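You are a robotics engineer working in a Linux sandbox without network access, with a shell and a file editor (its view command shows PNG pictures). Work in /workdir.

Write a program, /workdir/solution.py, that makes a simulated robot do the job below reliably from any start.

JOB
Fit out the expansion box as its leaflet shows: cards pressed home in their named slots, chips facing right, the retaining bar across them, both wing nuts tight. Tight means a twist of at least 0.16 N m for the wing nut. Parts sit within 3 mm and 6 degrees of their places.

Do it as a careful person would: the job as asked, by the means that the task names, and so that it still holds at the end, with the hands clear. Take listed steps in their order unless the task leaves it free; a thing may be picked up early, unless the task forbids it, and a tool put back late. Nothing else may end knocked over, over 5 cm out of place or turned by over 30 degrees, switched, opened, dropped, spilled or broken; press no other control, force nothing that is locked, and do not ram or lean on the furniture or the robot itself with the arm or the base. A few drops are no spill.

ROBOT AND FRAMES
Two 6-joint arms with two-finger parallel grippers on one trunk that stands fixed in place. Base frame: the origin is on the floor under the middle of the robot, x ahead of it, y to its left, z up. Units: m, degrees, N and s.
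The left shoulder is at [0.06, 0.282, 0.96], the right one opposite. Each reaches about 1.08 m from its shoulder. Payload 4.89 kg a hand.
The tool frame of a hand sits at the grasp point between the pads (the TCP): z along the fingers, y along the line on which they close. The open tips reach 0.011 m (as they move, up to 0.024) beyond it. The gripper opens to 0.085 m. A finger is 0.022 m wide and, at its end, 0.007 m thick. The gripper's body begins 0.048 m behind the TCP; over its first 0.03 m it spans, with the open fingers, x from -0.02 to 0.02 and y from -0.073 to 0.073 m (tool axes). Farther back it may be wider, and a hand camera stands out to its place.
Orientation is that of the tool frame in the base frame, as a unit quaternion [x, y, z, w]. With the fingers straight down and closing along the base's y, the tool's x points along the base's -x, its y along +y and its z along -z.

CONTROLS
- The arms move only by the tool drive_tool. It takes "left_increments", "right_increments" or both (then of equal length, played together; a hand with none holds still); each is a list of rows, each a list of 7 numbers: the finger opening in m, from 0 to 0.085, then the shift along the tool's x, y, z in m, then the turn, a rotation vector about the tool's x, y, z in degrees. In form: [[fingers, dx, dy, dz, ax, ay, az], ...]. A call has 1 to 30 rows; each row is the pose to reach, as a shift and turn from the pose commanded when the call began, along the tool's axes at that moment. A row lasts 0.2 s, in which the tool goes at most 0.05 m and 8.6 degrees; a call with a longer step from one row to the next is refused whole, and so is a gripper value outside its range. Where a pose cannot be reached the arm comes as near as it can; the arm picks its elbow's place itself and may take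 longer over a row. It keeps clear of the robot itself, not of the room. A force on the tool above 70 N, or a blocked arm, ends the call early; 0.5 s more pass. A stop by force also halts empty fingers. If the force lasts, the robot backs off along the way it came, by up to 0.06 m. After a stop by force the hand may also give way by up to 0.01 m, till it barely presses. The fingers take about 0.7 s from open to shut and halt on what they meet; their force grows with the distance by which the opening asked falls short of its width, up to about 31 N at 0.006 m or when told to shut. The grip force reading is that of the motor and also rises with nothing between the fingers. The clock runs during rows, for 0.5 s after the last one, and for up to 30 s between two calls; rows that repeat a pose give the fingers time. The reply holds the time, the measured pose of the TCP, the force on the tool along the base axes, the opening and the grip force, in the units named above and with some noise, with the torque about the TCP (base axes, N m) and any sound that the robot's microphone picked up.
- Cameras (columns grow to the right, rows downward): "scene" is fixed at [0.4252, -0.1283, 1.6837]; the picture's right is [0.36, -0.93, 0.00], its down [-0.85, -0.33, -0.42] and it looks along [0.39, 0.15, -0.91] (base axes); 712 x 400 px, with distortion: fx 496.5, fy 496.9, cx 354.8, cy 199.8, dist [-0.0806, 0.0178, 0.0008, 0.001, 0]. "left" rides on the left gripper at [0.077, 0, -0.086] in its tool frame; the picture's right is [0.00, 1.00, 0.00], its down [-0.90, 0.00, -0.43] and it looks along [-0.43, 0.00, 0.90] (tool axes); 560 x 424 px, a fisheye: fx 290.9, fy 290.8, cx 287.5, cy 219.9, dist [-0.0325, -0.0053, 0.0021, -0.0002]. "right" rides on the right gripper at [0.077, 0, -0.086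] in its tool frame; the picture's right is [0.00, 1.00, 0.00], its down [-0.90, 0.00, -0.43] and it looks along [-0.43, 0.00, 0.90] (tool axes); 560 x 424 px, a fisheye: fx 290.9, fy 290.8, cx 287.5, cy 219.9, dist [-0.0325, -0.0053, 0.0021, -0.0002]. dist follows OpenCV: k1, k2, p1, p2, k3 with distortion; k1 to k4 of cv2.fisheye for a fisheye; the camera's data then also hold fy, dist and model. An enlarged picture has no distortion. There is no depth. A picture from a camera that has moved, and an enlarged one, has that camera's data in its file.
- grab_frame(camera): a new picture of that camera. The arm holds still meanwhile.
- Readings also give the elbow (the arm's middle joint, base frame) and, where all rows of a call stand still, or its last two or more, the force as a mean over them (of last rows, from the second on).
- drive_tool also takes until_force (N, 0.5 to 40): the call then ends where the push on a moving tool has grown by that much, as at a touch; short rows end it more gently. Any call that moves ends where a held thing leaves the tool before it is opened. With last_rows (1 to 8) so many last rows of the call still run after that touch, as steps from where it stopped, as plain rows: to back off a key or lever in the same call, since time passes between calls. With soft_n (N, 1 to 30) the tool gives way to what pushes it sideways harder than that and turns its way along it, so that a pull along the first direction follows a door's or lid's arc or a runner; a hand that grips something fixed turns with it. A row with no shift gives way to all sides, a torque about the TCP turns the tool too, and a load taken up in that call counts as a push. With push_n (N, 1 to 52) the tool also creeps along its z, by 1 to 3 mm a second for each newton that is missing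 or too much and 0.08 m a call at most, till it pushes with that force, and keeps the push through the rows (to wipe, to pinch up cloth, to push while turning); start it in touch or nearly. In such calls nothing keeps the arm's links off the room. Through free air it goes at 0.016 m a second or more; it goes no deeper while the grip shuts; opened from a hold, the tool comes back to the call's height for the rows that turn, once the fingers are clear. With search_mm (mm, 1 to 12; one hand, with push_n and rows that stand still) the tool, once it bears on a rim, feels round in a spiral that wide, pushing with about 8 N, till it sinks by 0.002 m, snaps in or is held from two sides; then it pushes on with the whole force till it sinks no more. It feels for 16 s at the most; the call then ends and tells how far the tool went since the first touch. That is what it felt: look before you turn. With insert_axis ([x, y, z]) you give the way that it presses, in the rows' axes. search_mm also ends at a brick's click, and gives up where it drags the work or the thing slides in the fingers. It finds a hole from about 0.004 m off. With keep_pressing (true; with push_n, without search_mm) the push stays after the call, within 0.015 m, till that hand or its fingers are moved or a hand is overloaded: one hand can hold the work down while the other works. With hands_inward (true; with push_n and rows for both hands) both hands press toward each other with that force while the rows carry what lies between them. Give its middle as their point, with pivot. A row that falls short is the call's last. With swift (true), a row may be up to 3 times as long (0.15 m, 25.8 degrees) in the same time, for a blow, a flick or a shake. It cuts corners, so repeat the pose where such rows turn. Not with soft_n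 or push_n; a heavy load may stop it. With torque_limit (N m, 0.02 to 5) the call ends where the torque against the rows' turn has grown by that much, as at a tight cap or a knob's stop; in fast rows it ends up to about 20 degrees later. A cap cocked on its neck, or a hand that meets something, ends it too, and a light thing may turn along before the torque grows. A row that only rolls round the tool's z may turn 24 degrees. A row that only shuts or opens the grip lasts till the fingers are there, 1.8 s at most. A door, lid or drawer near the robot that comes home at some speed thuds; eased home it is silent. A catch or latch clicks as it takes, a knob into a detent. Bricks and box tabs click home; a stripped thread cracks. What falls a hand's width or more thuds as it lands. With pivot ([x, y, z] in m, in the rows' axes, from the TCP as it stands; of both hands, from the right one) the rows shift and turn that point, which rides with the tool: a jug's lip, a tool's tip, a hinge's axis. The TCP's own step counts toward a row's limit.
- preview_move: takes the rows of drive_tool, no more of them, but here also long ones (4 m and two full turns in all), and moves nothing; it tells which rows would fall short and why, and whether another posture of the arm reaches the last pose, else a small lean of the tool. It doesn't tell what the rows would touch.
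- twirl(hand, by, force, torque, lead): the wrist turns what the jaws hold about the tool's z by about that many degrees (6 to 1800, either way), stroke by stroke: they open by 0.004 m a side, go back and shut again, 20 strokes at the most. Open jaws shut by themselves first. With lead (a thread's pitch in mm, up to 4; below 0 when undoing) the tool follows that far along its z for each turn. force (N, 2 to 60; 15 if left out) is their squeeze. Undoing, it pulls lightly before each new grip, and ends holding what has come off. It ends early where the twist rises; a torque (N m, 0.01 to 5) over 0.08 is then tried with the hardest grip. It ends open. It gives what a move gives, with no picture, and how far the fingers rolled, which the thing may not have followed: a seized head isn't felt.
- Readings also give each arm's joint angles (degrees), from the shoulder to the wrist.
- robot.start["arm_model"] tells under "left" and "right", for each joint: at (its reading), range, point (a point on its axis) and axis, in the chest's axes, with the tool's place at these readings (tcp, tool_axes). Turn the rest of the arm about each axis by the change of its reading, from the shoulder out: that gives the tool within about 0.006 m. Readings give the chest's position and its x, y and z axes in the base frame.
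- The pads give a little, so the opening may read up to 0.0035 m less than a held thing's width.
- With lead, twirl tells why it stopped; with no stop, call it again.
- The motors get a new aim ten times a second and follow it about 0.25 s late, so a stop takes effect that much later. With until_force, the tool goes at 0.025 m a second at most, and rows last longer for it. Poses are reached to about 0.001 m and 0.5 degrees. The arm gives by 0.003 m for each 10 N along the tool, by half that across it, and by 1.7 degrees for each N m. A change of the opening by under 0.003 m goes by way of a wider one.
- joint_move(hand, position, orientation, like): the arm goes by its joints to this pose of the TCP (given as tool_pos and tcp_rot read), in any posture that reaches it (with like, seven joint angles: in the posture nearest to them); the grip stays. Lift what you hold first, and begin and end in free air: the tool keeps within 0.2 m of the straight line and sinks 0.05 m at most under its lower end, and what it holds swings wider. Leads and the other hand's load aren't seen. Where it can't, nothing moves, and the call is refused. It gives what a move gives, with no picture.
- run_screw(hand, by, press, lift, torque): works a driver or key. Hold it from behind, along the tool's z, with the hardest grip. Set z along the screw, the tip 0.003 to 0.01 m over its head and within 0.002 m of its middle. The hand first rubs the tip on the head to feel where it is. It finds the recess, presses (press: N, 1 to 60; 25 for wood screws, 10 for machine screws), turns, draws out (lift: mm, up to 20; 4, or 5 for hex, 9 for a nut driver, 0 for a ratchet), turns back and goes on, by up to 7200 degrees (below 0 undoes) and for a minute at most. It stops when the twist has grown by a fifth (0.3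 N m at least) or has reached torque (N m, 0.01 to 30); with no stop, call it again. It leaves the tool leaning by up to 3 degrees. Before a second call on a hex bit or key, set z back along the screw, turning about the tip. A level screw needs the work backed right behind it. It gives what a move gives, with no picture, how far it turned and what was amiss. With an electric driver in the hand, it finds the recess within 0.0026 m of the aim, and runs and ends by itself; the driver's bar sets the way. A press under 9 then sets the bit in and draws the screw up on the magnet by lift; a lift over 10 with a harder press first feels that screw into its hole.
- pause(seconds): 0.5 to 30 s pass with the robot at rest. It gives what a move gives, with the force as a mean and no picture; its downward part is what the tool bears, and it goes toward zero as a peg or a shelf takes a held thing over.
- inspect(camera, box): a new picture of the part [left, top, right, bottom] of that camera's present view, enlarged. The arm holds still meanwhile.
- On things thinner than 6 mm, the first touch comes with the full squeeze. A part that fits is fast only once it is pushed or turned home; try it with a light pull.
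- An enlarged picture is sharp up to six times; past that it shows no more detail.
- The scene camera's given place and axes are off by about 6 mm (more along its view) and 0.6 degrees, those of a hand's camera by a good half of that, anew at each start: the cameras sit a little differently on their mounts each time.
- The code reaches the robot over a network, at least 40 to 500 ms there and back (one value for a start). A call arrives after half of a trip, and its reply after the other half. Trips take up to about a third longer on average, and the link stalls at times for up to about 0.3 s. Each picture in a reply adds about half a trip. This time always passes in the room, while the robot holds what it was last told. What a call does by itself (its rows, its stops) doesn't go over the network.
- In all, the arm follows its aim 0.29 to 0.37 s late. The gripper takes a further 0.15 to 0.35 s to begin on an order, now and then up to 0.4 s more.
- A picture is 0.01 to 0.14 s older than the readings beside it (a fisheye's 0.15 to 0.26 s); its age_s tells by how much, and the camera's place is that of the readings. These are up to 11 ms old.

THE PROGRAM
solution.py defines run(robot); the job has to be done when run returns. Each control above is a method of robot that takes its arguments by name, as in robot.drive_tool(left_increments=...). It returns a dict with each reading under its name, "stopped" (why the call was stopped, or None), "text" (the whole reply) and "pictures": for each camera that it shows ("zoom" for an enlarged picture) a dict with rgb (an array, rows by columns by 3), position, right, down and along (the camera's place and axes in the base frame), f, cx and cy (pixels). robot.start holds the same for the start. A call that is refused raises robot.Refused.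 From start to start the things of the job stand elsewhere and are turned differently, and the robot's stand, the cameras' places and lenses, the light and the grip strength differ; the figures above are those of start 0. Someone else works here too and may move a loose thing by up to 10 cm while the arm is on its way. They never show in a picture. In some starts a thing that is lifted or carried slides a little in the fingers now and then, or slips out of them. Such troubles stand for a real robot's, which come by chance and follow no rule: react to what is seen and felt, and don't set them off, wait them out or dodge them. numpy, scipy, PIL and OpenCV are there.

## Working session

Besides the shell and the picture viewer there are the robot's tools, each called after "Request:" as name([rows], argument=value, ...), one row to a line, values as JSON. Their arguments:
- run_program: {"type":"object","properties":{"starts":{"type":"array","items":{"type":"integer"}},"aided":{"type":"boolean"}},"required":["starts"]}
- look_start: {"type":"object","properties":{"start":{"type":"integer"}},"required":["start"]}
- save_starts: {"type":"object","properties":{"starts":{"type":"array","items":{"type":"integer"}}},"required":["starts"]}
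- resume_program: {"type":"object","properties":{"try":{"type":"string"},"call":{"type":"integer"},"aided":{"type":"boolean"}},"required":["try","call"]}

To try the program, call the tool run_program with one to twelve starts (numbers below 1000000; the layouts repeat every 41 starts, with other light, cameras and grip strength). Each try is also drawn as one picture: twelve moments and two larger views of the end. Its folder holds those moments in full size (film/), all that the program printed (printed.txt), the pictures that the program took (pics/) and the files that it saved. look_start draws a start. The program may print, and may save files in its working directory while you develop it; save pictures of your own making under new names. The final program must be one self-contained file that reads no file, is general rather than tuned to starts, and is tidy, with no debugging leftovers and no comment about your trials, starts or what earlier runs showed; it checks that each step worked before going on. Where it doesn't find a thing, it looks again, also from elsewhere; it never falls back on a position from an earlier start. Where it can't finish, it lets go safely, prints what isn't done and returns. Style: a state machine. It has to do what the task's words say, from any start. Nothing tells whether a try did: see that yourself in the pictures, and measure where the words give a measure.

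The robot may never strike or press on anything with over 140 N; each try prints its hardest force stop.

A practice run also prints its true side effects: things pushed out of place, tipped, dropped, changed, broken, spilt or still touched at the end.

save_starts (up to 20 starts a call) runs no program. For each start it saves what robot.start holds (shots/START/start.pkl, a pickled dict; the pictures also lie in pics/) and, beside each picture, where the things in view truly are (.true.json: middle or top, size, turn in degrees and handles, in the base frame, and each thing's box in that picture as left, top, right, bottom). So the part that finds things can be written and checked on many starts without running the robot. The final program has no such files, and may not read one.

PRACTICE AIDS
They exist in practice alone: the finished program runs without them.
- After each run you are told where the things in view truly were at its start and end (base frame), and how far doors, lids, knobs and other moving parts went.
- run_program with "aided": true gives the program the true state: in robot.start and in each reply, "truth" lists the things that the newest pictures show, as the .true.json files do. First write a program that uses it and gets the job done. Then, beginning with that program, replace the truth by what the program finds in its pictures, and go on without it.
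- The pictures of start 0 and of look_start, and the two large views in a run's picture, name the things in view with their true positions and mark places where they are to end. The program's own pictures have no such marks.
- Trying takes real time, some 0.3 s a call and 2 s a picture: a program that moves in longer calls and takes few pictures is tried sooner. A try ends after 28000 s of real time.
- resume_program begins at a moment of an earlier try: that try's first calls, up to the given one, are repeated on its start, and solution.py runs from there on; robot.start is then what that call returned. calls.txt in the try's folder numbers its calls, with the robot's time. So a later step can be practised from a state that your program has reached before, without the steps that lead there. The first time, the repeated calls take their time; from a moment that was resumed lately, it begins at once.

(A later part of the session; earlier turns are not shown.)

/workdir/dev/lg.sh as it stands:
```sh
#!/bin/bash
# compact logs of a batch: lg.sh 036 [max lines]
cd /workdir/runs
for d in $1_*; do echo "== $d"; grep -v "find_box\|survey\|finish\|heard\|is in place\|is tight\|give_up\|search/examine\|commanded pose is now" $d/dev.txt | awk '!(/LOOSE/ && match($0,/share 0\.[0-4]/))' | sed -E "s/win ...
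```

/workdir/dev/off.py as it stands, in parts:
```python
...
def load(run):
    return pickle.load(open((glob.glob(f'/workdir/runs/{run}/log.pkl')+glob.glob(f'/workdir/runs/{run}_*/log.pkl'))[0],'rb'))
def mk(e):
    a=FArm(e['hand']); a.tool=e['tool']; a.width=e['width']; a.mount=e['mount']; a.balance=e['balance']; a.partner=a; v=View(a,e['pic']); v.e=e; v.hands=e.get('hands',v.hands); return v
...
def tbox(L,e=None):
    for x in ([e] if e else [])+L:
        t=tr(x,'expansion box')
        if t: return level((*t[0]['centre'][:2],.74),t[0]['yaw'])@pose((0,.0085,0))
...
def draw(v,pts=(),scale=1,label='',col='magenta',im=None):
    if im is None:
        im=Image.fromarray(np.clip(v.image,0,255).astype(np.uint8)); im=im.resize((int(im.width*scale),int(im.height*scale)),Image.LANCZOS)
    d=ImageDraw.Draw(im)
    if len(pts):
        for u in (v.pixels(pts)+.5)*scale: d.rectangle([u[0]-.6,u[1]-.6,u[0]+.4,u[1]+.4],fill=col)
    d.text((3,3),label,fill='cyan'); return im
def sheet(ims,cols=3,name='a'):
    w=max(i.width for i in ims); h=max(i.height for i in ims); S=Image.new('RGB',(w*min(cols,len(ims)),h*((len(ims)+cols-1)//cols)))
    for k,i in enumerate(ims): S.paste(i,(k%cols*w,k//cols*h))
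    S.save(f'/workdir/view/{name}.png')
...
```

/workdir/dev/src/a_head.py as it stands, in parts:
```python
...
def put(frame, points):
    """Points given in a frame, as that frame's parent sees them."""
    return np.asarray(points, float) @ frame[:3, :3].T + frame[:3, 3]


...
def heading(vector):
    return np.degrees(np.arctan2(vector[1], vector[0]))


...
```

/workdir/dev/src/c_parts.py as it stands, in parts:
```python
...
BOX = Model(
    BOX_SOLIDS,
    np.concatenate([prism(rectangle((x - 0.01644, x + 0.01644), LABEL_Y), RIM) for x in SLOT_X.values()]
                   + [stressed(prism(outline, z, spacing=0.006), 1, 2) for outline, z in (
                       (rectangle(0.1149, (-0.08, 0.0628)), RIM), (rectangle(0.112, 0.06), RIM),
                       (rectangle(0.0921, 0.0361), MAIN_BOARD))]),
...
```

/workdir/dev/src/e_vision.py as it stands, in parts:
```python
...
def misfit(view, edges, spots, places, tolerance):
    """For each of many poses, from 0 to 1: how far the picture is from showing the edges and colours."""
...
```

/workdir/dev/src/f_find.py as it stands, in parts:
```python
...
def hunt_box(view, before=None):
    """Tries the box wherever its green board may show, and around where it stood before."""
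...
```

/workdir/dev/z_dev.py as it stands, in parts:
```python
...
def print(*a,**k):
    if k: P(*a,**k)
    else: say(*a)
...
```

Request:
run_program(starts=[41,43,44,45,46,48,49,50,53,54,56,58], aided=true)

```text
start 41: the program ran to its end; ended at 1037 s after 658 calls; force stops 0; side effects: none; picture: runs/040_start41/film.png
truly, at the start (base frame, m): expansion box middle [0.739, 0.086, 0.8], turned -97.0 degrees; retaining bar middle [0.744, 0.257, 0.759], turned 5.0 degrees; memory card middle [0.787, -0.206, 0.788], turned -70.0 degrees; video card middle [0.75, -0.103, 0.788], turned 110.0 degrees; sound card middle [0.799, -0.24, 0.788], turned -70.0 degrees; disk card middle [0.763, -0.139, 0.788], turned -70.0 degrees; printer card middle [0.774, -0.17, 0.788], turned 110.0 degrees; wing nut middle [0.706, 0.346, 0.748], turned -75.0 degrees; wing nut middle [0.763, 0.357, 0.748], turned 61.0 degrees; card holder middle [0.775, -0.171, 0.752], turned -70.0 degrees; bar rest middle [0.744, 0.257, 0.747], turned -85.0 degrees; stick shaft middle [0.699, -0.655, 0.788], turned -90.0 degrees; gate plate middle [0.659, -0.655, 0.761], turned -90.0 degrees; microswitch middle [0.533, -0.59, 0.745], turned 70.0 degrees; parts rest middle [0.677, -0.655, 0.749], turned -90.0 degrees; expansion box leaflet middle [0.937, 0.031, 0.889], turned -90.0 degrees
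truly, at the end (base frame, m): expansion box middle [0.739, 0.086, 0.8], turned -97.0 degrees; retaining bar middle [0.748, 0.084, 0.849], turned -97.0 degrees; memory card middle [0.756, 0.156, 0.801], turned -97.0 degrees; video card middle [0.751, 0.121, 0.801], turned -97.0 degrees; sound card middle [0.747, 0.085, 0.801], turned -97.0 degrees; disk card middle [0.743, 0.049, 0.801], turned -97.0 degrees; printer card middle [0.739, 0.013, 0.801], turned -97.0 degrees; wing nut middle [0.735, -0.018, 0.861], turned -147.0 degrees; wing nut middle [0.76, 0.188, 0.861], turned 46.0 degrees; folded club t-shirt middle [0.482, 0.688, 0.771], turned -89.0 degrees; folded club t-shirt middle [0.485, 0.692, 0.75], turned -91.0 degrees; microswitch middle [0.533, -0.59, 0.745], turned 70.0 degrees; microswitch middle [0.524, -0.659, 0.745], turned -165.0 degrees
0 troubles; left: [] [1036.8, 658] 105 views 944s real

start 43: the program ran to its end; ended at 1092 s after 665 calls; force stops 0; side effects: none; picture: runs/040_start43/film.png
truly, at the start (base frame, m): expansion box middle [0.767, 0.0, 0.8], turned -85.0 degrees; retaining bar middle [0.719, 0.186, 0.759], turned 17.0 degrees; memory card middle [0.783, -0.309, 0.788], turned -100.0 degrees; video card middle [0.802, -0.201, 0.788], turned 80.0 degrees; sound card middle [0.777, -0.345, 0.788], turned -100.0 degrees; disk card middle [0.796, -0.239, 0.788], turned -100.0 degrees; printer card middle [0.79, -0.272, 0.788], turned 80.0 degrees; wing nut middle [0.776, 0.292, 0.748], turned 145.0 degrees; wing nut middle [0.82, 0.418, 0.748], turned 149.0 degrees; bar rest middle [0.719, 0.186, 0.747], turned -73.0 degrees; expansion box leaflet middle [0.931, 0.0, 0.889], turned -90.0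 degrees; card holder middle [0.79, -0.273, 0.752], turned -100.0 degrees; microswitch middle [0.533, -0.64, 0.745], turned 70.0 degrees
truly, at the end (base frame, m): expansion box middle [0.767, 0.0, 0.8], turned -85.0 degrees; retaining bar middle [0.776, 0.001, 0.849], turned -85.0 degrees; memory card middle [0.769, 0.073, 0.801], turned -84.0 degrees; video card middle [0.772, 0.037, 0.801], turned -85.0 degrees; sound card middle [0.776, 0.001, 0.801], turned -84.0 degrees; disk card middle [0.779, -0.035, 0.801], turned -85.0 degrees; printer card middle [0.782, -0.071, 0.801], turned -85.0 degrees; wing nut middle [0.766, 0.105, 0.861], turned 41.0 degrees; wing nut middle [0.785, -0.102, 0.861], turned 60.0 degrees; folded club t-shirt middle [0.482, 0.638, 0.771], turned -89.0 degrees; folded club t-shirt middle [0.485, 0.642, 0.75], turned -91.0 degrees; microswitch middle [0.533, -0.64, 0.745], turned 70.0 degrees
2 troubles; left: [] [1091.5, 665] 113 views 1019s real

start 44: the program ran to its end; ended at 1247 s after 715 calls; force stops 0; side effects: none; picture: runs/040_start44/film.png
truly, at the start (base frame, m): expansion box middle [0.799, -0.015, 0.8], turned -97.0 degrees; retaining bar middle [0.776, 0.179, 0.759], turned 4.0 degrees; memory card middle [0.801, -0.34, 0.788], turned -86.0 degrees; video card middle [0.793, -0.23, 0.788], turned 94.0 degrees; sound card middle [0.803, -0.376, 0.788], turned -86.0 degrees; disk card middle [0.795, -0.268, 0.788], turned -86.0 degrees; printer card middle [0.798, -0.302, 0.788], turned 94.0 degrees; wing nut middle [0.782, 0.342, 0.748], turned 32.0 degrees; wing nut middle [0.979, 0.222, 0.748], turned 35.0 degrees; card holder middle [0.798, -0.303, 0.752], turned -86.0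 degrees; bar rest middle [0.776, 0.179, 0.747], turned -86.0 degrees; microswitch middle [0.583, -0.69, 0.745], turned 70.0 degrees; stick shaft middle [0.749, -0.755, 0.788], turned -90.0 degrees; gate plate middle [0.709, -0.755, 0.761], turned -90.0 degrees; expansion box leaflet middle [0.968, -0.065, 0.889], turned -90.0 degrees; parts rest middle [0.727, -0.755, 0.749], turned -90.0 degrees
truly, at the end (base frame, m): expansion box middle [0.799, -0.014, 0.8], turned -97.0 degrees; retaining bar middle [0.808, -0.015, 0.849], turned -97.0 degrees; memory card middle [0.816, 0.056, 0.801], turned -97.0 degrees; video card middle [0.812, 0.021, 0.801], turned -97.0 degrees; sound card middle [0.808, -0.015, 0.801], turned -96.0 degrees; disk card middle [0.803, -0.051, 0.801], turned -97.0 degrees; printer card middle [0.799, -0.087, 0.801], turned -97.0 degrees; wing nut middle [0.819, 0.088, 0.861], turned 30.0 degrees; wing nut middle [0.796, -0.119, 0.861], turned -120.0 degrees; folded club t-shirt middle [0.532, 0.588, 0.771], turned -89.0 degrees; folded club t-shirt middle [0.535, 0.592, 0.75], turned -91.0 degrees
1 troubles; left: [] [1246.6, 715] 116 views 1063s real

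start 45: the program ran to its end; ended at 1069 s after 648 calls; force stops 0; side effects: none; picture: runs/040_start45/film.png
truly, at the start (base frame, m): expansion box middle [0.734, 0.006, 0.8], turned -100.0 degrees; retaining bar middle [0.751, 0.205, 0.759], turned -2.0 degrees; memory card middle [0.733, -0.295, 0.788], turned -92.0 degrees; video card middle [0.737, -0.185, 0.788], turned 88.0 degrees; sound card middle [0.731, -0.331, 0.788], turned -92.0 degrees; disk card middle [0.735, -0.223, 0.788], turned -92.0 degrees; printer card middle [0.734, -0.257, 0.788], turned 88.0 degrees; wing nut middle [0.668, 0.376, 0.748], turned -56.0 degrees; wing nut middle [0.821, 0.28, 0.748], turned -69.0 degrees; card holder middle [0.734, -0.258, 0.752], turned -92.0 degrees; stick shaft middle [0.699, -0.705, 0.788], turned -90.0 degrees; bar rest middle [0.751, 0.205, 0.747], turned -92.0 degrees; microswitch middle [0.533, -0.639, 0.745], turned 70.0 degrees; expansion box leaflet middle [0.933, -0.04, 0.889], turned -91.0 degrees; gate plate middle [0.659, -0.705, 0.761], turned -90.0 degrees; parts rest middle [0.677, -0.705, 0.749], turned -90.0 degrees
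truly, at the end (base frame, m): expansion box middle [0.733, 0.007, 0.8], turned -100.0 degrees; retaining bar middle [0.741, 0.005, 0.849], turned -100.0 degrees; memory card middle [0.755, 0.076, 0.801], turned -100.0 degrees; video card middle [0.748, 0.04, 0.801], turned -100.0 degrees; sound card middle [0.742, 0.005, 0.801], turned -100.0 degrees; disk card middle [0.735, -0.03, 0.801], turned -100.0 degrees; printer card middle [0.729, -0.066, 0.801], turned -100.0 degrees; wing nut middle [0.723, -0.097, 0.861], turned -156.0 degrees; wing nut middle [0.76, 0.107, 0.861], turned -142.0 degrees; folded club t-shirt middle [0.482, 0.638, 0.771], turned -89.0 degrees; folded club t-shirt middle [0.485, 0.642, 0.75], turned -91.0 degrees; microswitch middle [0.533, -0.639, 0.745], turned 70.0 degrees
0 troubles; left: [] [1069.1, 648] 103 views 951s real

start 46: the program ran to its end; ended at 980 s after 611 calls; force stops 0; side effects: none; picture: runs/040_start46/film.png
truly, at the start (base frame, m): expansion box middle [0.712, 0.066, 0.8], turned -87.0 degrees; retaining bar middle [0.764, 0.288, 0.759], turned -5.0 degrees; memory card middle [0.8, -0.25, 0.788], turned -77.0 degrees; video card middle [0.775, -0.142, 0.788], turned 103.0 degrees; sound card middle [0.807, -0.285, 0.788], turned -77.0 degrees; disk card middle [0.784, -0.18, 0.788], turned -77.0 degrees; printer card middle [0.791, -0.212, 0.788], turned 103.0 degrees; wing nut middle [0.788, 0.44, 0.748], turned 0.0 degrees; wing nut middle [0.699, 0.42, 0.748], turned 35.0 degrees; card holder middle [0.791, -0.214, 0.752], turned -77.0 degrees; bar rest middle [0.764, 0.288, 0.747], turned -95.0 degrees; microswitch middle [0.533, -0.59, 0.745], turned 70.0 degrees
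truly, at the end (base frame, m): expansion box middle [0.712, 0.066, 0.8], turned -87.0 degrees; retaining bar middle [0.72, 0.066, 0.849], turned -87.0 degrees; memory card middle [0.716, 0.138, 0.801], turned -87.0 degrees; video card middle [0.718, 0.102, 0.801], turned -87.0 degrees; sound card middle [0.72, 0.066, 0.801], turned -87.0 degrees; disk card middle [0.722, 0.031, 0.801], turned -87.0 degrees; printer card middle [0.724, -0.005, 0.801], turned -87.0 degrees; wing nut middle [0.726, -0.037, 0.861], turned -123.0 degrees; wing nut middle [0.715, 0.17, 0.861], turned 38.0 degrees; folded club t-shirt middle [0.482, 0.688, 0.771], turned -89.0 degrees; folded club t-shirt middle [0.485, 0.692, 0.75], turned -91.0 degrees; microswitch middle [0.533, -0.59, 0.745], turned 70.0 degrees; microswitch middle [0.524, -0.659, 0.745], turned -165.0 degrees
0 troubles; left: [] [979.9, 611] 103 views 874s real

start 48: the program ran to its end; ended at 968 s after 647 calls; force stops 0; side effects: none; picture: runs/040_start48/film.png
truly, at the start (base frame, m): expansion box middle [0.738, 0.062, 0.8], turned 96.0 degrees; retaining bar middle [0.821, 0.283, 0.759], turned -1.0 degrees; memory card middle [0.716, -0.234, 0.788], turned -97.0 degrees; video card middle [0.729, -0.124, 0.788], turned 83.0 degrees; sound card middle [0.712, -0.269, 0.788], turned -97.0 degrees; disk card middle [0.725, -0.162, 0.788], turned -97.0 degrees; printer card middle [0.721, -0.196, 0.788], turned 83.0 degrees; wing nut middle [0.682, 0.333, 0.748], turned 1.0 degrees; wing nut middle [0.733, 0.381, 0.748], turned -31.0 degrees; bar rest middle [0.821, 0.283, 0.747], turned -91.0 degrees; card holder middle [0.721, -0.197, 0.752], turned -97.0 degrees; expansion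 box leaflet middle [0.903, 0.013, 0.889], turned -93.0 degrees; microswitch middle [0.533, -0.589, 0.745], turned 70.0 degrees; microswitch middle [0.524, -0.658, 0.745], turned -165.0 degrees; microswitch middle [0.585, -0.651, 0.745], turned 10.0 degrees
truly, at the end (base frame, m): expansion box middle [0.738, 0.062, 0.8], turned 96.0 degrees; retaining bar middle [0.729, 0.061, 0.849], turned -85.0 degrees; memory card middle [0.737, -0.01, 0.801], turned 96.0 degrees; video card middle [0.733, 0.026, 0.801], turned 96.0 degrees; sound card middle [0.729, 0.061, 0.801], turned 95.0 degrees; disk card middle [0.726, 0.097, 0.801], turned 96.0 degrees; printer card middle [0.722, 0.133, 0.801], turned 96.0 degrees; wing nut middle [0.74, -0.042, 0.861], turned -155.0 degrees; wing nut middle [0.719, 0.165, 0.861], turned -121.0 degrees; microswitch middle [0.533, -0.589, 0.745], turned 70.0 degrees; folded club t-shirt middle [0.482, 0.688, 0.771], turned -89.0 degrees; microswitch middle [0.524, -0.658, 0.745], turned -165.0 degrees; microswitch middle [0.585, -0.651, 0.745], turned 10.0 degrees
1 troubles; left: [] [968.5, 647] 103 views 864s real

start 49: the program ran to its end; ended at 981 s after 644 calls; force stops 0; side effects: none; picture: runs/040_start49/film.png
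truly, at the start (base frame, m): expansion box middle [0.748, -0.057, 0.8], turned -77.0 degrees; retaining bar middle [0.733, 0.121, 0.759], turned 4.0 degrees; memory card middle [0.717, -0.369, 0.788], turned -84.0 degrees; video card middle [0.707, -0.259, 0.788], turned 96.0 degrees; sound card middle [0.721, -0.405, 0.788], turned -84.0 degrees; disk card middle [0.71, -0.297, 0.788], turned -84.0 degrees; printer card middle [0.714, -0.331, 0.788], turned 96.0 degrees; wing nut middle [0.727, 0.289, 0.748], turned 142.0 degrees; wing nut middle [0.863, 0.362, 0.748], turned -99.0 degrees; bar rest middle [0.733, 0.121, 0.747], turned -86.0 degrees; expansion box leaflet middle [0.917, -0.064, 0.889], turned -89.0 degrees; card holder middle [0.714, -0.332, 0.752], turned -84.0 degrees
truly, at the end (base frame, m): expansion box middle [0.748, -0.057, 0.8], turned -77.0 degrees; retaining bar middle [0.757, -0.055, 0.849], turned 103.0 degrees; memory card middle [0.74, 0.015, 0.801], turned -77.0 degrees; video card middle [0.748, -0.02, 0.801], turned -77.0 degrees; sound card middle [0.756, -0.055, 0.801], turned -77.0 degrees; disk card middle [0.764, -0.09, 0.801], turned -77.0 degrees; printer card middle [0.772, -0.125, 0.801], turned -77.0 degrees; wing nut middle [0.733, 0.046, 0.861], turned 32.0 degrees; wing nut middle [0.779, -0.157, 0.861], turned -119.0 degrees; folded club t-shirt middle [0.482, 0.588, 0.771], turned -89.0 degrees; folded club t-shirt middle [0.485, 0.592, 0.75], turned -91.0 degrees; card holder middle [0.714, -0.332, 0.752], turned -84.0 degrees
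0 troubles; left: [] [981.4, 644] 103 views 890s real

start 50: the program ran to its end; ended at 1290 s after 747 calls; force stops 0; side effects: none; picture: runs/040_start50/film.png
truly, at the start (base frame, m): expansion box middle [0.763, -0.102, 0.8], turned -82.0 degrees; retaining bar middle [0.826, 0.115, 0.759], turned -4.0 degrees; memory card middle [0.823, -0.433, 0.788], turned -88.0 degrees; video card middle [0.818, -0.322, 0.788], turned 92.0 degrees; sound card middle [0.825, -0.469, 0.788], turned -88.0 degrees; disk card middle [0.82, -0.361, 0.788], turned -88.0 degrees; printer card middle [0.822, -0.394, 0.788], turned 92.0 degrees; wing nut middle [0.867, 0.186, 0.748], turned -161.0 degrees; wing nut middle [0.942, 0.244, 0.748], turned -115.0 degrees; card holder middle [0.822, -0.395, 0.752], turned -88.0 degrees; bar rest middle [0.826, 0.115, 0.747], turned -94.0 degrees; microswitch middle [0.583, -0.74, 0.745], turned 70.0 degrees
truly, at the end (base frame, m): expansion box middle [0.762, -0.102, 0.8], turned -82.0 degrees; retaining bar middle [0.771, -0.1, 0.849], turned -82.0 degrees; memory card middle [0.76, -0.03, 0.801], turned -82.0 degrees; video card middle [0.766, -0.066, 0.801], turned -82.0 degrees; sound card middle [0.771, -0.101, 0.801], turned -82.0 degrees; disk card middle [0.776, -0.137, 0.801], turned -82.0 degrees; printer card middle [0.781, -0.172, 0.801], turned -82.0 degrees; wing nut middle [0.756, 0.002, 0.861], turned -153.0 degrees; wing nut middle [0.786, -0.204, 0.861], turned -125.0 degrees; folded club t-shirt middle [0.532, 0.538, 0.771], turned -89.0 degrees; folded club t-shirt middle [0.535, 0.542, 0.75], turned -91.0 degrees; microswitch middle [0.583, -0.74, 0.745], turned 70.0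 degrees
1 troubles; left: [] [1290.3, 747] 120 views 1163s real

start 53: the program ran to its end; ended at 1323 s after 862 calls; force stops 0; side effects: none; picture: runs/040_start53/film.png
truly, at the start (base frame, m): expansion box middle [0.858, -0.084, 0.8], turned -101.0 degrees; retaining bar middle [0.858, 0.107, 0.759], turned -11.0 degrees; memory card middle [0.813, -0.406, 0.788], turned -99.0 degrees; video card middle [0.829, -0.297, 0.788], turned 81.0 degrees; sound card middle [0.807, -0.442, 0.788], turned -99.0 degrees; disk card middle [0.824, -0.335, 0.788], turned -99.0 degrees; printer card middle [0.819, -0.368, 0.788], turned 81.0 degrees; wing nut middle [0.837, 0.265, 0.748], turned -65.0 degrees; wing nut middle [0.889, 0.182, 0.748], turned 58.0 degrees; card holder middle [0.818, -0.37, 0.752], turned -99.0 degrees; bar rest middle [0.858, 0.107, 0.747], turned -101.0 degrees
truly, at the end (base frame, m): expansion box middle [0.858, -0.084, 0.8], turned -101.0 degrees; retaining bar middle [0.866, -0.086, 0.849], turned 79.0 degrees; memory card middle [0.88, -0.015, 0.801], turned -101.0 degrees; video card middle [0.873, -0.05, 0.801], turned -101.0 degrees; sound card middle [0.866, -0.085, 0.801], turned -101.0 degrees; disk card middle [0.859, -0.121, 0.801], turned -101.0 degrees; printer card middle [0.852, -0.156, 0.801], turned -101.0 degrees; wing nut middle [0.846, -0.187, 0.861], turned -126.0 degrees; wing nut middle [0.886, 0.017, 0.861], turned 69.0 degrees; folded club t-shirt middle [0.582, 0.538, 0.771], turned -89.0 degrees; folded club t-shirt middle [0.585, 0.542, 0.75], turned -91.0 degrees
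5 troubles; left: [] [1322.6, 862] 159 views 1259s real

start 54: the program ran to its end; ended at 1108 s after 613 calls; force stops 0; side effects: none; picture: runs/040_start54/film.png
truly, at the start (base frame, m): expansion box middle [0.453, 0.52, 0.8], turned -139.0 degrees; retaining bar middle [0.342, 0.609, 0.759], turned 49.0 degrees; memory card middle [0.661, 0.313, 0.788], turned -23.0 degrees; video card middle [0.559, 0.356, 0.788], turned 157.0 degrees; sound card middle [0.694, 0.3, 0.788], turned -23.0 degrees; disk card middle [0.595, 0.341, 0.788], turned -23.0 degrees; printer card middle [0.626, 0.328, 0.788], turned 157.0 degrees; wing nut middle [0.245, 0.713, 0.748], turned 132.0 degrees; wing nut middle [0.277, 0.759, 0.748], turned -171.0 degrees; card holder middle [0.627, 0.328, 0.752], turned -23.0 degrees; bar rest middle [0.342, 0.609, 0.747], turned -41.0 degrees; microswitch middle [0.794, -0.111, 0.745], turned 115.0 degrees; expansion box leaflet middle [0.638, 0.616, 0.889], turned -47.0 degrees
truly, at the end (base frame, m): expansion box middle [0.453, 0.519, 0.8], turned -139.0 degrees; retaining bar middle [0.458, 0.513, 0.849], turned 41.0 degrees; memory card middle [0.513, 0.56, 0.801], turned -139.0 degrees; video card middle [0.486, 0.536, 0.801], turned -139.0 degrees; sound card middle [0.459, 0.513, 0.801], turned -139.0 degrees; disk card middle [0.432, 0.489, 0.801], turned -139.0 degrees; printer card middle [0.404, 0.466, 0.801], turned -139.0 degrees; wing nut middle [0.38, 0.445, 0.861], turned 76.0 degrees; wing nut middle [0.537, 0.581, 0.861], turned 138.0 degrees
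0 troubles; left: [] [1107.7, 613] 97 views 940s real

start 56: the program ran to its end; ended at 1039 s after 628 calls; force stops 0; side effects: none; picture: runs/040_start56/film.png
truly, at the start (base frame, m): expansion box middle [0.476, -0.495, 0.8], turned -42.0 degrees; retaining bar middle [0.582, -0.377, 0.759], turned -75.0 degrees; memory card middle [0.273, -0.639, 0.788], turned -130.0 degrees; video card middle [0.345, -0.555, 0.788], turned 50.0 degrees; sound card middle [0.25, -0.667, 0.788], turned -130.0 degrees; disk card middle [0.32, -0.584, 0.788], turned -130.0 degrees; printer card middle [0.298, -0.61, 0.788], turned 50.0 degrees; wing nut middle [0.703, -0.282, 0.748], turned -88.0 degrees; wing nut middle [0.812, -0.325, 0.748], turned 119.0 degrees; expansion box leaflet middle [0.582, -0.672, 0.889], turned -136.0 degrees; card holder middle [0.297, -0.611, 0.752], turned -130.0 degrees; bar rest middle [0.582, -0.377, 0.747], turned -165.0 degrees; folded club t-shirt middle [0.721, 0.11, 0.771], turned -134.0 degrees
truly, at the end (base frame, m): expansion box middle [0.476, -0.495, 0.8], turned -42.0 degrees; retaining bar middle [0.482, -0.489, 0.849], turned 138.0 degrees; memory card middle [0.428, -0.44, 0.801], turned -42.0 degrees; video card middle [0.455, -0.464, 0.801], turned -42.0 degrees; sound card middle [0.482, -0.489, 0.801], turned -42.0 degrees; disk card middle [0.508, -0.513, 0.801], turned -42.0 degrees; printer card middle [0.535, -0.537, 0.801], turned -42.0 degrees; wing nut middle [0.404, -0.419, 0.861], turned -86.0 degrees; wing nut middle [0.559, -0.558, 0.861], turned 54.0 degrees
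1 troubles; left: [] [1038.6, 628] 102 views 945s real

start 58: the program ran to its end; ended at 674 s after 326 calls; force stops 0; side effects: none; picture: runs/040_start58/film.png
truly, at the start (base frame, m): expansion box middle [0.494, -0.524, 0.8], turned -127.0 degrees; retaining bar middle [0.649, -0.353, 0.759], turned -42.0 degrees; memory card middle [0.251, -0.693, 0.788], turned -125.0 degrees; video card middle [0.315, -0.603, 0.788], turned 55.0 degrees; sound card middle [0.23, -0.722, 0.788], turned -125.0 degrees; disk card middle [0.292, -0.634, 0.788], turned -125.0 degrees; printer card middle [0.273, -0.662, 0.788], turned 55.0 degrees; wing nut middle [0.742, -0.206, 0.748], turned -49.0 degrees; wing nut middle [0.779, -0.3, 0.748], turned -116.0 degrees; stick shaft middle [-0.075, -0.993, 0.788], turned -135.0 degrees; card holder middle [0.272, -0.663, 0.752], turned -125.0 degrees; folded club t-shirt middle [0.721, 0.11, 0.771], turned -134.0 degrees; gate plate middle [-0.103, -0.964, 0.761], turned -135.0 degrees; parts rest middle [-0.091, -0.977, 0.749], turned -135.0 degrees
truly, at the end (base frame, m): expansion box middle [0.494, -0.524, 0.8], turned -127.0 degrees; retaining bar middle [0.649, -0.353, 0.759], turned -42.0 degrees; memory card middle [0.251, -0.693, 0.788], turned -125.0 degrees; video card middle [0.315, -0.603, 0.788], turned 55.0 degrees; sound card middle [0.23, -0.722, 0.788], turned -125.0 degrees; disk card middle [0.292, -0.634, 0.788], turned -125.0 degrees; printer card middle [0.273, -0.662, 0.788], turned 55.0 degrees; wing nut middle [0.742, -0.206, 0.748], turned -49.0 degrees; wing nut middle [0.779, -0.3, 0.748], turned -116.0 degrees; expansion box leaflet middle [0.58, -0.676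, 0.889], turned -134.0 degrees; bar rest middle [0.649, -0.353, 0.747], turned -132.0 degrees
17 troubles; left: ['memory card', 'video card', 'sound card', 'disk card', 'printer card', 'retaining bar', 'left wing nut', 'right wing nut'] [673.6, 326] 87 views 676s real
```

```bash
cd /workdir/dev; ./lg.sh 040 28 | cut -c1-150; head -12 ../runs/040_start58/dev.txt | cut -c1-250
```

```text
== 040_start41
== 040_start43
482s T pick the bar slipped out of the right hand
508s LOOSE fit72 v83-85 bar share 0.65 err [-0.1 0.6 0.2] yaw -0.0 tilt 2.9/0 22s
828s T carry the right nut slipped out of the left hand
847s LOOSE fit98 v104-106 nut share 0.91 err [ 0.6 0.4 -0.4] yaw 0.4 tilt 0.6/0 12s
== 040_start44
220s fit25 v39 carry/measure_held/measure left memory card share 0.79 moved [-0.1 2.0 -6.5] [-0.1 0.1 -0.2] err [ 0.1 0.7 -0.6] yaw -0.
892s T carry the right nut slipped out of the left hand
914s LOOSE fit89 v101-103 nut share 0.97 err [-0.6 -0.4 0.3] yaw 0.3 tilt 90.3/90 10s
914s grasp right nut left mk w33 at [-1.8 6.0 5.7] lean 80 cost 0.82 world lean 10 0s
947s put_down right nut left
949s spot [746.5 244.0 745.1] tilt 32 lean 48 7s
988s LOOSE fit100 v107-109 nut share 0.97 err [ 0.0 -0.2 0.1] yaw 0.1 tilt 0.3/0 8s
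== 040_start45
== 040_start46
769s fit80 v99 carry/measure_held/measure left nut share 1.00 moved [ 0.2 0.9 -4.1] [ 0.2 0.0 -0.1] err [-0.1 0.1 -0.3] yaw -0.2 tilt 0
== 040_start48
217s T press_card the memory card slipped out of the right hand
379s fit49 v66 carry/measure_held/measure left disk card share 0.85 moved [-0.0 -0.0 -5.4] [-0.8 0.1 -0.1] err [-0.1 -0.4 0.0] yaw 0.3 
== 040_start49
== 040_start50
217s fit25 v39 carry/measure_held/measure left memory card share 0.85 moved [ 0.0 -0.5 -5.3] [-0.1 -0.0 -0.0] err [-0.5 -0.0 0.1] yaw 0
850s grasp right nut left firm w33 at [-0.0 -6.6 6.6] lean 35 cost 0.00 world lean 35 2s
876s take False width 45.9/33.0 [-0.1 0.2 0.0]
876s T pick the right nut was not gripped
895s LOOSE fit87 v99-101 nut share 0.67 err [-1.7 -2.7 4.5] yaw -62.1 tilt 94.2/0 13s
917s LOOSE fit96 v99-103 nut share 0.64 err [-3.1 -2.1 7.3] yaw -66.7 tilt 90.8/0 14s
1006s grasp right nut left firm w33 at [-0.0 -6.6 6.6] lean 35 cost 0.00 world lean 35 1s
== 040_start53
193s fit25 v39 carry/measure_held/measure left memory card share 0.68 moved [ 0.0 1.4 -9.6] [ 6.0 0.1 -0.2] err [-0.4 0.2 -1.0] yaw -0.
258s T carry the video card slipped out of the right hand
284s LOOSE fit40 v50-52 video card share 0.99 err [ 0.1 0.3 -1.0] yaw -0.0 tilt 50.7/51 18s
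284s grasp video card right mk w53 at [-0.6 0.0 -7.4] lean 45 cost 0.60 world lean 6 38s
329s meeting [ 827.2 -103.3 948.2] tilt 81 mk w4 at [ -0.0 -33.0 -55.5] lean 90 cost 0.29 gap 18 3s
341s fit42 v55 hand_over/measure_offered left video card share 0.46 moved [3.5 0.6 3.9] [-0.2 0.2 3.5] err [ -8.1 -27.3 27.4] yaw 89.5 
341s fit43 v55 hand_over/measure_offered left video card share 0.49 moved [-4.1 1.8 2.9] [ 1.4 -0.1 2.9] err [ -7.3 -29.3 26.1] yaw -80
341s fit44 v55 hand_over/measure_offered left video card share 0.45 moved [-2.4 -0.5 1.2] [ 0.6 -0.0 0.6] err [ -1.9 -21.4 23.5] yaw -6
341s fit45 v55 hand_over/measure_offered left video card share 0.45 moved [-0.8 -1.1 -1.5] [ 2.5 -6.3 2.7] err [ 4.2 -12.4 14.1] yaw -4
341s fit46 v55 hand_over/measure_offered left video card share 0.42 moved [-0.6 0.1 -1.5] [1.0 5.6 1.1] err [ 3.7 -12.6 14.2] yaw -45.1
341s fit49 v55 hand_over/measure_offered left video card share 0.70 moved [-0.8 -0.9 -2.4] [-0.6 10.7 0.1] err [-0.5 1.9 -0.6] yaw 2.1 
341s fit50 v55 hand_over/measure_offered left video card share 0.48 moved [-0.6 -1.3 -3.1] [ 2.7 8.3 -0.2] err [-5.3 5.4 -9.6] yaw 21.3
341s fit51 v55 hand_over/measure_offered left video card share 0.40 moved [-2.2 -1.5 -4.7] [ 4.4 -6.0 -2.1] err [-18.2 10.2 -21.2] yaw 
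341s fit52 v55 hand_over/measure_offered left video card share 0.44 moved [-3.3 1.3 -5.5] [-4.0 0.9 3.8] err [-21.3 13.4 -20.6] yaw 54.
341s fit53 v55 hand_over/measure_offered left video card share 0.39 moved [-3.6 0.6 -4.3] [-3.2 7.0 -0.2] err [-25.4 12.7 -21.3] yaw 55
341s fit54 v55 hand_over/measure_offered left video card share 0.45 moved [-8.7 -0.6 0.8] [-0.9 11.3 2.3] err [-25.4 10.2 -18.9] yaw 62
373s meeting [ 850.5 -115.9 984.7] tilt 52 firm w12 at [ 0.0 2.2 -32.9] lean 5 cost 0.00 gap 18 6s
386s fit56 v59 hand_over/measure_offered right video card share 0.55 moved [-3.7 0.7 -4.2] [3.7 0.4 3.5] err [-16.6 3.1 40.7] yaw 3.6 t
386s fit57 v59 hand_over/measure_offered right video card share 0.55 moved [-1.5 -0.9 -4.2] [ 6.6 -2.6 -2.0] err [-18.2 -1.5 32.2] yaw 
386s fit58 v59 hand_over/measure_offered right video card share 0.59 moved [-1.5 3.4 -8.6] [-2.1 0.7 0.2] err [-10.6 -3.0 21.4] yaw 0.2
386s fit59 v59 hand_over/measure_offered right video card share 0.58 moved [-3.9 1.1 -7.1] [1.3 0.5 2.5] err [-5.8 -4.0 16.3] yaw 2.6 t
386s fit60 v59 hand_over/measure_offered right video card share 0.72 moved [-2.0 3.7 -5.3] [-3.8 0.1 0.3] err [-5.1 -2.3 10.0] yaw 0.2 
386s fit61 v59 hand_over/measure_offered right video card share 0.82 moved [-2.2 5.7 -2.8] [-2.4 0.1 0.3] err [-2.0 -4.0 3.3] yaw 0.2 t
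386s fit63 v59 hand_over/measure_offered right video card share 0.70 moved [-2.2 -5.6 6.0] [-1.6 -0.1 0.2] err [-0.9 3.5 2.5] yaw 0.2 t
386s fit64 v59 hand_over/measure_offered right video card share 0.65 moved [-2.3 -6.6 9.6] [-2.8 -0.2 0.1] err [ 0.5 4.7 -0.4] yaw 0.2 
386s fit65 v59 hand_over/measure_offered right video card share 0.59 moved [-3.7 -1.3 -9.9] [-1.5 -1.7 0.9] err [ 9.2 27.4 -13.1] yaw 1
386s fit66 v59 hand_over/measure_offered right video card share 0.49 moved [-7.3 -1.0 3.6] [-2.8 -3.8 -0.5] err [ 10.9 20.8 -13.4] yaw 
386s fit67 v59 hand_over/measure_offered right video card share 0.44 moved [ 3.7 -3.4 2.2] [-2.7 -1.3 -2.1] err [ 3.3 30.0 -16.5] yaw 2
== 040_start54
== 040_start56
292s fit35 v51 carry/measure_held/measure left sound card share 0.75 moved [ 0.4 0.1 -7.8] [-0.6 -0.1 0.1] err [ 0.7 -0.3 0.5] yaw -0.1
547s take False width 46.4/33.0 [-0.2 -0.1 0.2]
547s T pick the left nut was not gripped
565s LOOSE fit75 v87-89 nut share 0.95 err [-0.4 -0.4 0.7] yaw -0.5 tilt 1.0/0 19s
== 040_start58
0s c0 find_box memory card left
42s c18 TROUBLE find_box the box is not to be found
46s c20 find_box memory card right
81s c37 TROUBLE find_box the box is not to be found
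85s c39 find_box memory card right
120s c56 TROUBLE find_box the box is not to be found
124s c58 find_box memory card right
159s c75 TROUBLE find_box the box is not to be found
164s c77 find_box memory card right
198s c94 TROUBLE find_box the box is not to be found
203s c96 find_box memory card right
238s c113 TROUBLE find_box the box is not to be found
```

```bash
cd /workdir/dev; grep -v measure_offered ../runs/040_start53/dev.txt | grep "TROUBLE\|take \|LOOSE" | cut -c1-170; cat > t38.py <<'E'
from off import *
L,F=load('040_start58'); T=tbox(L); ims=[]
for n in range(0,7):
    e=L[n]; v=mk(e); r=hunt_box(v)
    print(n,e['hand'],e['tool'][:3,3].round(2),[(round(float(c),2),((p-T)[:3,3]*1000).round().tolist(),round(heading((inv(T)@p)[:3,0]))) for c,p in r],'truth cost',misfit(v,BOX.edges,BOX.spots,T[None],.002))
    ims.append(draw(v,put(T,BOX.spots[:,0]),.75,str(n)))
sheet(ims[:6],3)
E
python3 t38.py; sed -n '/^class View/,/^def narrow_down/p' src/e_vision.py
```

```text
258s c173 TROUBLE carry the video card slipped out of the right hand
284s c195 LOOSE fit40 v50-52 video card share 0.99 at [ 836.5 -117.0  758.0] err [ 0.1  0.3 -1.0] yaw -0.0 tilt 50.7/51 18s
327s c204 take True width 53.8/53.4 [0.1 0.3 0.1]
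366s c223 take True width 5.7/4.5 [-0.9  1.1 -0.1]
681s c443 TROUBLE check_seat the retaining bar does not sit in its place
732s c484 TROUBLE check_seat the retaining bar does not sit in its place
778s c521 TROUBLE check_seat the retaining bar does not sit in its place
830s c564 TROUBLE check_seat the retaining bar does not sit in its place
0 left [ 0.47 -0.01  1.1 ] [(0.39, [-1.0, -8.0, -5.0], -1), (0.53, [-7.0, -16.0, -4.0], -6), (0.56, [3.0, 14.0, 5.0], 3)] truth cost [0.4266]
1 right [ 0.21 -0.92  1.07] [(0.51, [-5.0, -7.0, 6.0], -1), (0.54, [7.0, 11.0, -5.0], 2), (0.68, [-216.0, -147.0, -6.0], -87)] truth cost [0.5039]
2 right [ 0.39 -0.51  1.18] [(0.68, [1.0, -33.0, 4.0], 180), (0.7, [35.0, -34.0, 2.0], 93), (0.73, [-3.0, -64.0, -2.0], 68)] truth cost [0.3839]
3 right [ 0.41 -0.51  1.19] [(0.73, [-35.0, -51.0, 3.0], -179), (0.74, [-9.0, -44.0, 4.0], -179), (0.75, [-23.0, 62.0, 6.0], -95)] truth cost [0.4083]
4 right [ 0.63 -0.08  1.17] [(0.79, [276.0, -250.0, -4.0], 10), (0.82, [276.0, -208.0, -4.0], -94), (0.85, [306.0, -234.0, 6.0], 155)] truth cost [0.8482]
5 left [0.43 0.47 1.17] [(0.8, [219.0, 701.0, -5.0], 81), (0.8, [197.0, 721.0, 0.0], -99), (0.81, [182.0, 660.0, 1.0], 172)] truth cost [0.85]
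6 right [ 0.43 -0.46  1.17] [(0.61, [3.0, -1.0, -4.0], -180), (0.61, [-12.0, -22.0, -6.0], 0), (0.71, [2.0, -64.0, -5.0], 67)] truth cost [0.3995]
class View:
    """A picture from a hand's camera, with the pose of that hand."""

    def __init__(self, arm, picture):
        self.arm, self.lens = arm, picture
        self.image = cv2.GaussianBlur(picture["rgb"].astype(np.float32) * arm.balance, (0, 0), 0.7)
        self.size = np.array(self.image.shape[1::-1])
        axes = np.array([picture["right"], picture["down"], picture["along"]]).T
        self.tool = pose(arm.tool[:3, 3])
        self.tool[:3, :3] = Rotation.from_matrix(axes @ CAMERA_MOUNT[:3, :3].T).as_matrix()
        self.hands = [(owner.tool, hand_solids(owner.width)) for owner in (arm, arm.partner)]

    @property
    def camera(self):
        return self.tool @ self.arm.mount

    @property
    def eye(self):
        return self.camera[:3, 3]

    @cached_property
    def tints(self):
        return (self.image + 3) / (self.image + 3).sum(2, keepdims=True) - np.float32(1 / 3)

    @cached_property
    def faintest(self):
        """The least rise in level from pixel to pixel that stands out of the grain."""
        return max(1.2, 2.2 * np.median(norm(np.diff(self.image, axis=0), axis=2)))

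    @cached_property
    def edge_gaps(self):
        """For each of eight directions, how far every pixel is from an edge that runs that way."""
        smooth = cv2.GaussianBlur(self.image, (0, 0), 0.8)
        dx, dy = (cv2.Sobel(smooth, cv2.CV_32F, *order) for order in ((1, 0), (0, 1)))
        edges = cv2.Canny(dx.astype(np.int16), dy.astype(np.int16), 5 * self.faintest, 9 * self.faintest,
                          L2gradient=True) > 0
        runs = np.arctan2((2 * dx * dy).sum(2), (dx * dx - dy * dy).sum(2)) * 4 / np.pi + 4
        return np.stack([cv2.distanceTransform(np.uint8(~(edges & ((runs - k + 0.9) % 8 < 1.8))), cv2.DIST_L2, 3)
                         for k in range(8)])

    def pixels(self, points):
        return project(self.lens, put(inv(self.camera), points))

    def rays(self, pixels):
        """Directions in which pixels look."""
        lens = self.lens
        flat = (pixels + 0.5 - (lens["cx"], lens["cy"])) / (lens["f"], lens.get("fy", lens["f"]))
        radius = np.maximum(norm(flat, axis=1, keepdims=True), 1e-9)
        angle = np.arctan(radius)
        if lens.get("model") == "fisheye":
            angles = np.linspace(0, 1.5, 200)
            angle = np.interp(radius, fisheye_radius(lens, angles), angles)
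        return np.c_[flat / radius * np.sin(angle), np.cos(angle)] @ self.camera[:3, :3].T

    def at_height(self, pixels, height):
        rays = self.rays(pixels)
        return self.eye + rays * (height - self.eye[2]) / np.minimum(rays[:, 2:], -1e-3)

    def colours(self, pixels):
        """The picture at an array of pixel places with two leading axes."""
        return cv2.remap(self.image, pixels.astype(np.float32), None, cv2.INTER_LINEAR,
                         borderMode=cv2.BORDER_REPLICATE)

    def index(self, pixels):
        """Rows and columns of the nearest pixels."""
        return tuple(np.clip(pixels[..., k] + 0.5, 0, self.size[k] - 1).astype(np.int32) for k in (1, 0))

    def inside(self, pixels):
        return ((pixels > 3) & (pixels < self.size - 4)).all(-1)

    def shows(self, points, blockers=()):
        seen = self.inside(self.pixels(points))
        for frame, solids in [*self.hands, *blockers]:
            local = inv(frame)
            seen &= ~hidden(put(local, self.eye), put(local, points), solids)
        return seen

    def match(self, points, colours, blockers):
        """For those of the points that are in sight, how well they show their colours."""
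        return likeness(self.tints[self.index(self.pixels(points))], colours, 0.5)[self.shows(points, blockers)]


# --------------------------------------------------------------------------------- fitting models

def misfit(view, edges, spots, places, tolerance):
    """For each of many poses, from 0 to 1: how far the picture is from showing the edges and colours."""
    local = (inv(view.camera) @ places).astype(np.float32)
    turns, shifts = local[:, :3, :3].transpose(0, 2, 1), local[:, None, :3, 3]
    costs = []
    if len(edges):
        edges = edges[::len(edges) // 110 + 1].astype(np.float32)
        points = edges[:, 0] @ turns + shifts
        pixels = project(view.lens, points)
        run = project(view.lens, points + 0.001 * edges[:, 1] @ turns) - pixels
        ways = np.round(np.arctan2(run[..., 1], run[..., 0]) * 8 / np.pi).astype(np.int32) % 8
        eyes = -(turns @ local[:, :3, 3:])[..., 0]
        facing = np.maximum(*(eyes @ edges[:, k].T - (edges[:, 0] * edges[:, k]).sum(1) for k in (2, 3))) > 0
        limit = np.maximum(tolerance * view.lens["f"] / norm(shifts, axis=2), 2)
        gaps = np.minimum(view.edge_gaps[(ways, *view.index(pixels))] / limit, 1)
        costs.append((np.where(view.inside(pixels), gaps, 0.7) * facing).sum(1) / np.maximum(facing.sum(1), 1))
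    if len(spots):
        pixels = project(view.lens, spots[:, 0].astype(np.float32) @ turns + shifts)
        match = likeness(view.tints[view.index(pixels)], spots[:, 1], 0.5)
        costs.append(1 - (match * view.inside(pixels)).mean(1))
    return np.mean(costs, axis=0) if costs else np.ones(len(places))


def scatter(places, spread, count, generator):
    """So many poses near the given ones. A spread is three shifts and three turns, in the pose's frame."""
    offsets = generator.uniform(-1, 1, (count, 6)) * spread
    steps = np.tile(np.eye(4), (count, 1, 1))
    steps[:, :3, :3] = Rotation.from_rotvec(offsets[:, 3:], degrees=True).as_matrix()
    steps[:, :3, 3] = offsets[:, :3]
    return places[np.arange(count) % len(places)] @ steps


def sliding(place, shift, turn):
    """The spread of a thing that may have slid and turned on what it lies on."""
    upward = place[2, :3] ** 2
    return (*(0.0005 + shift * (1 - upward)), *(0.4 + turn * upward))


def narrow_down(sights, places, spread, tolerance, rounds=3):
```

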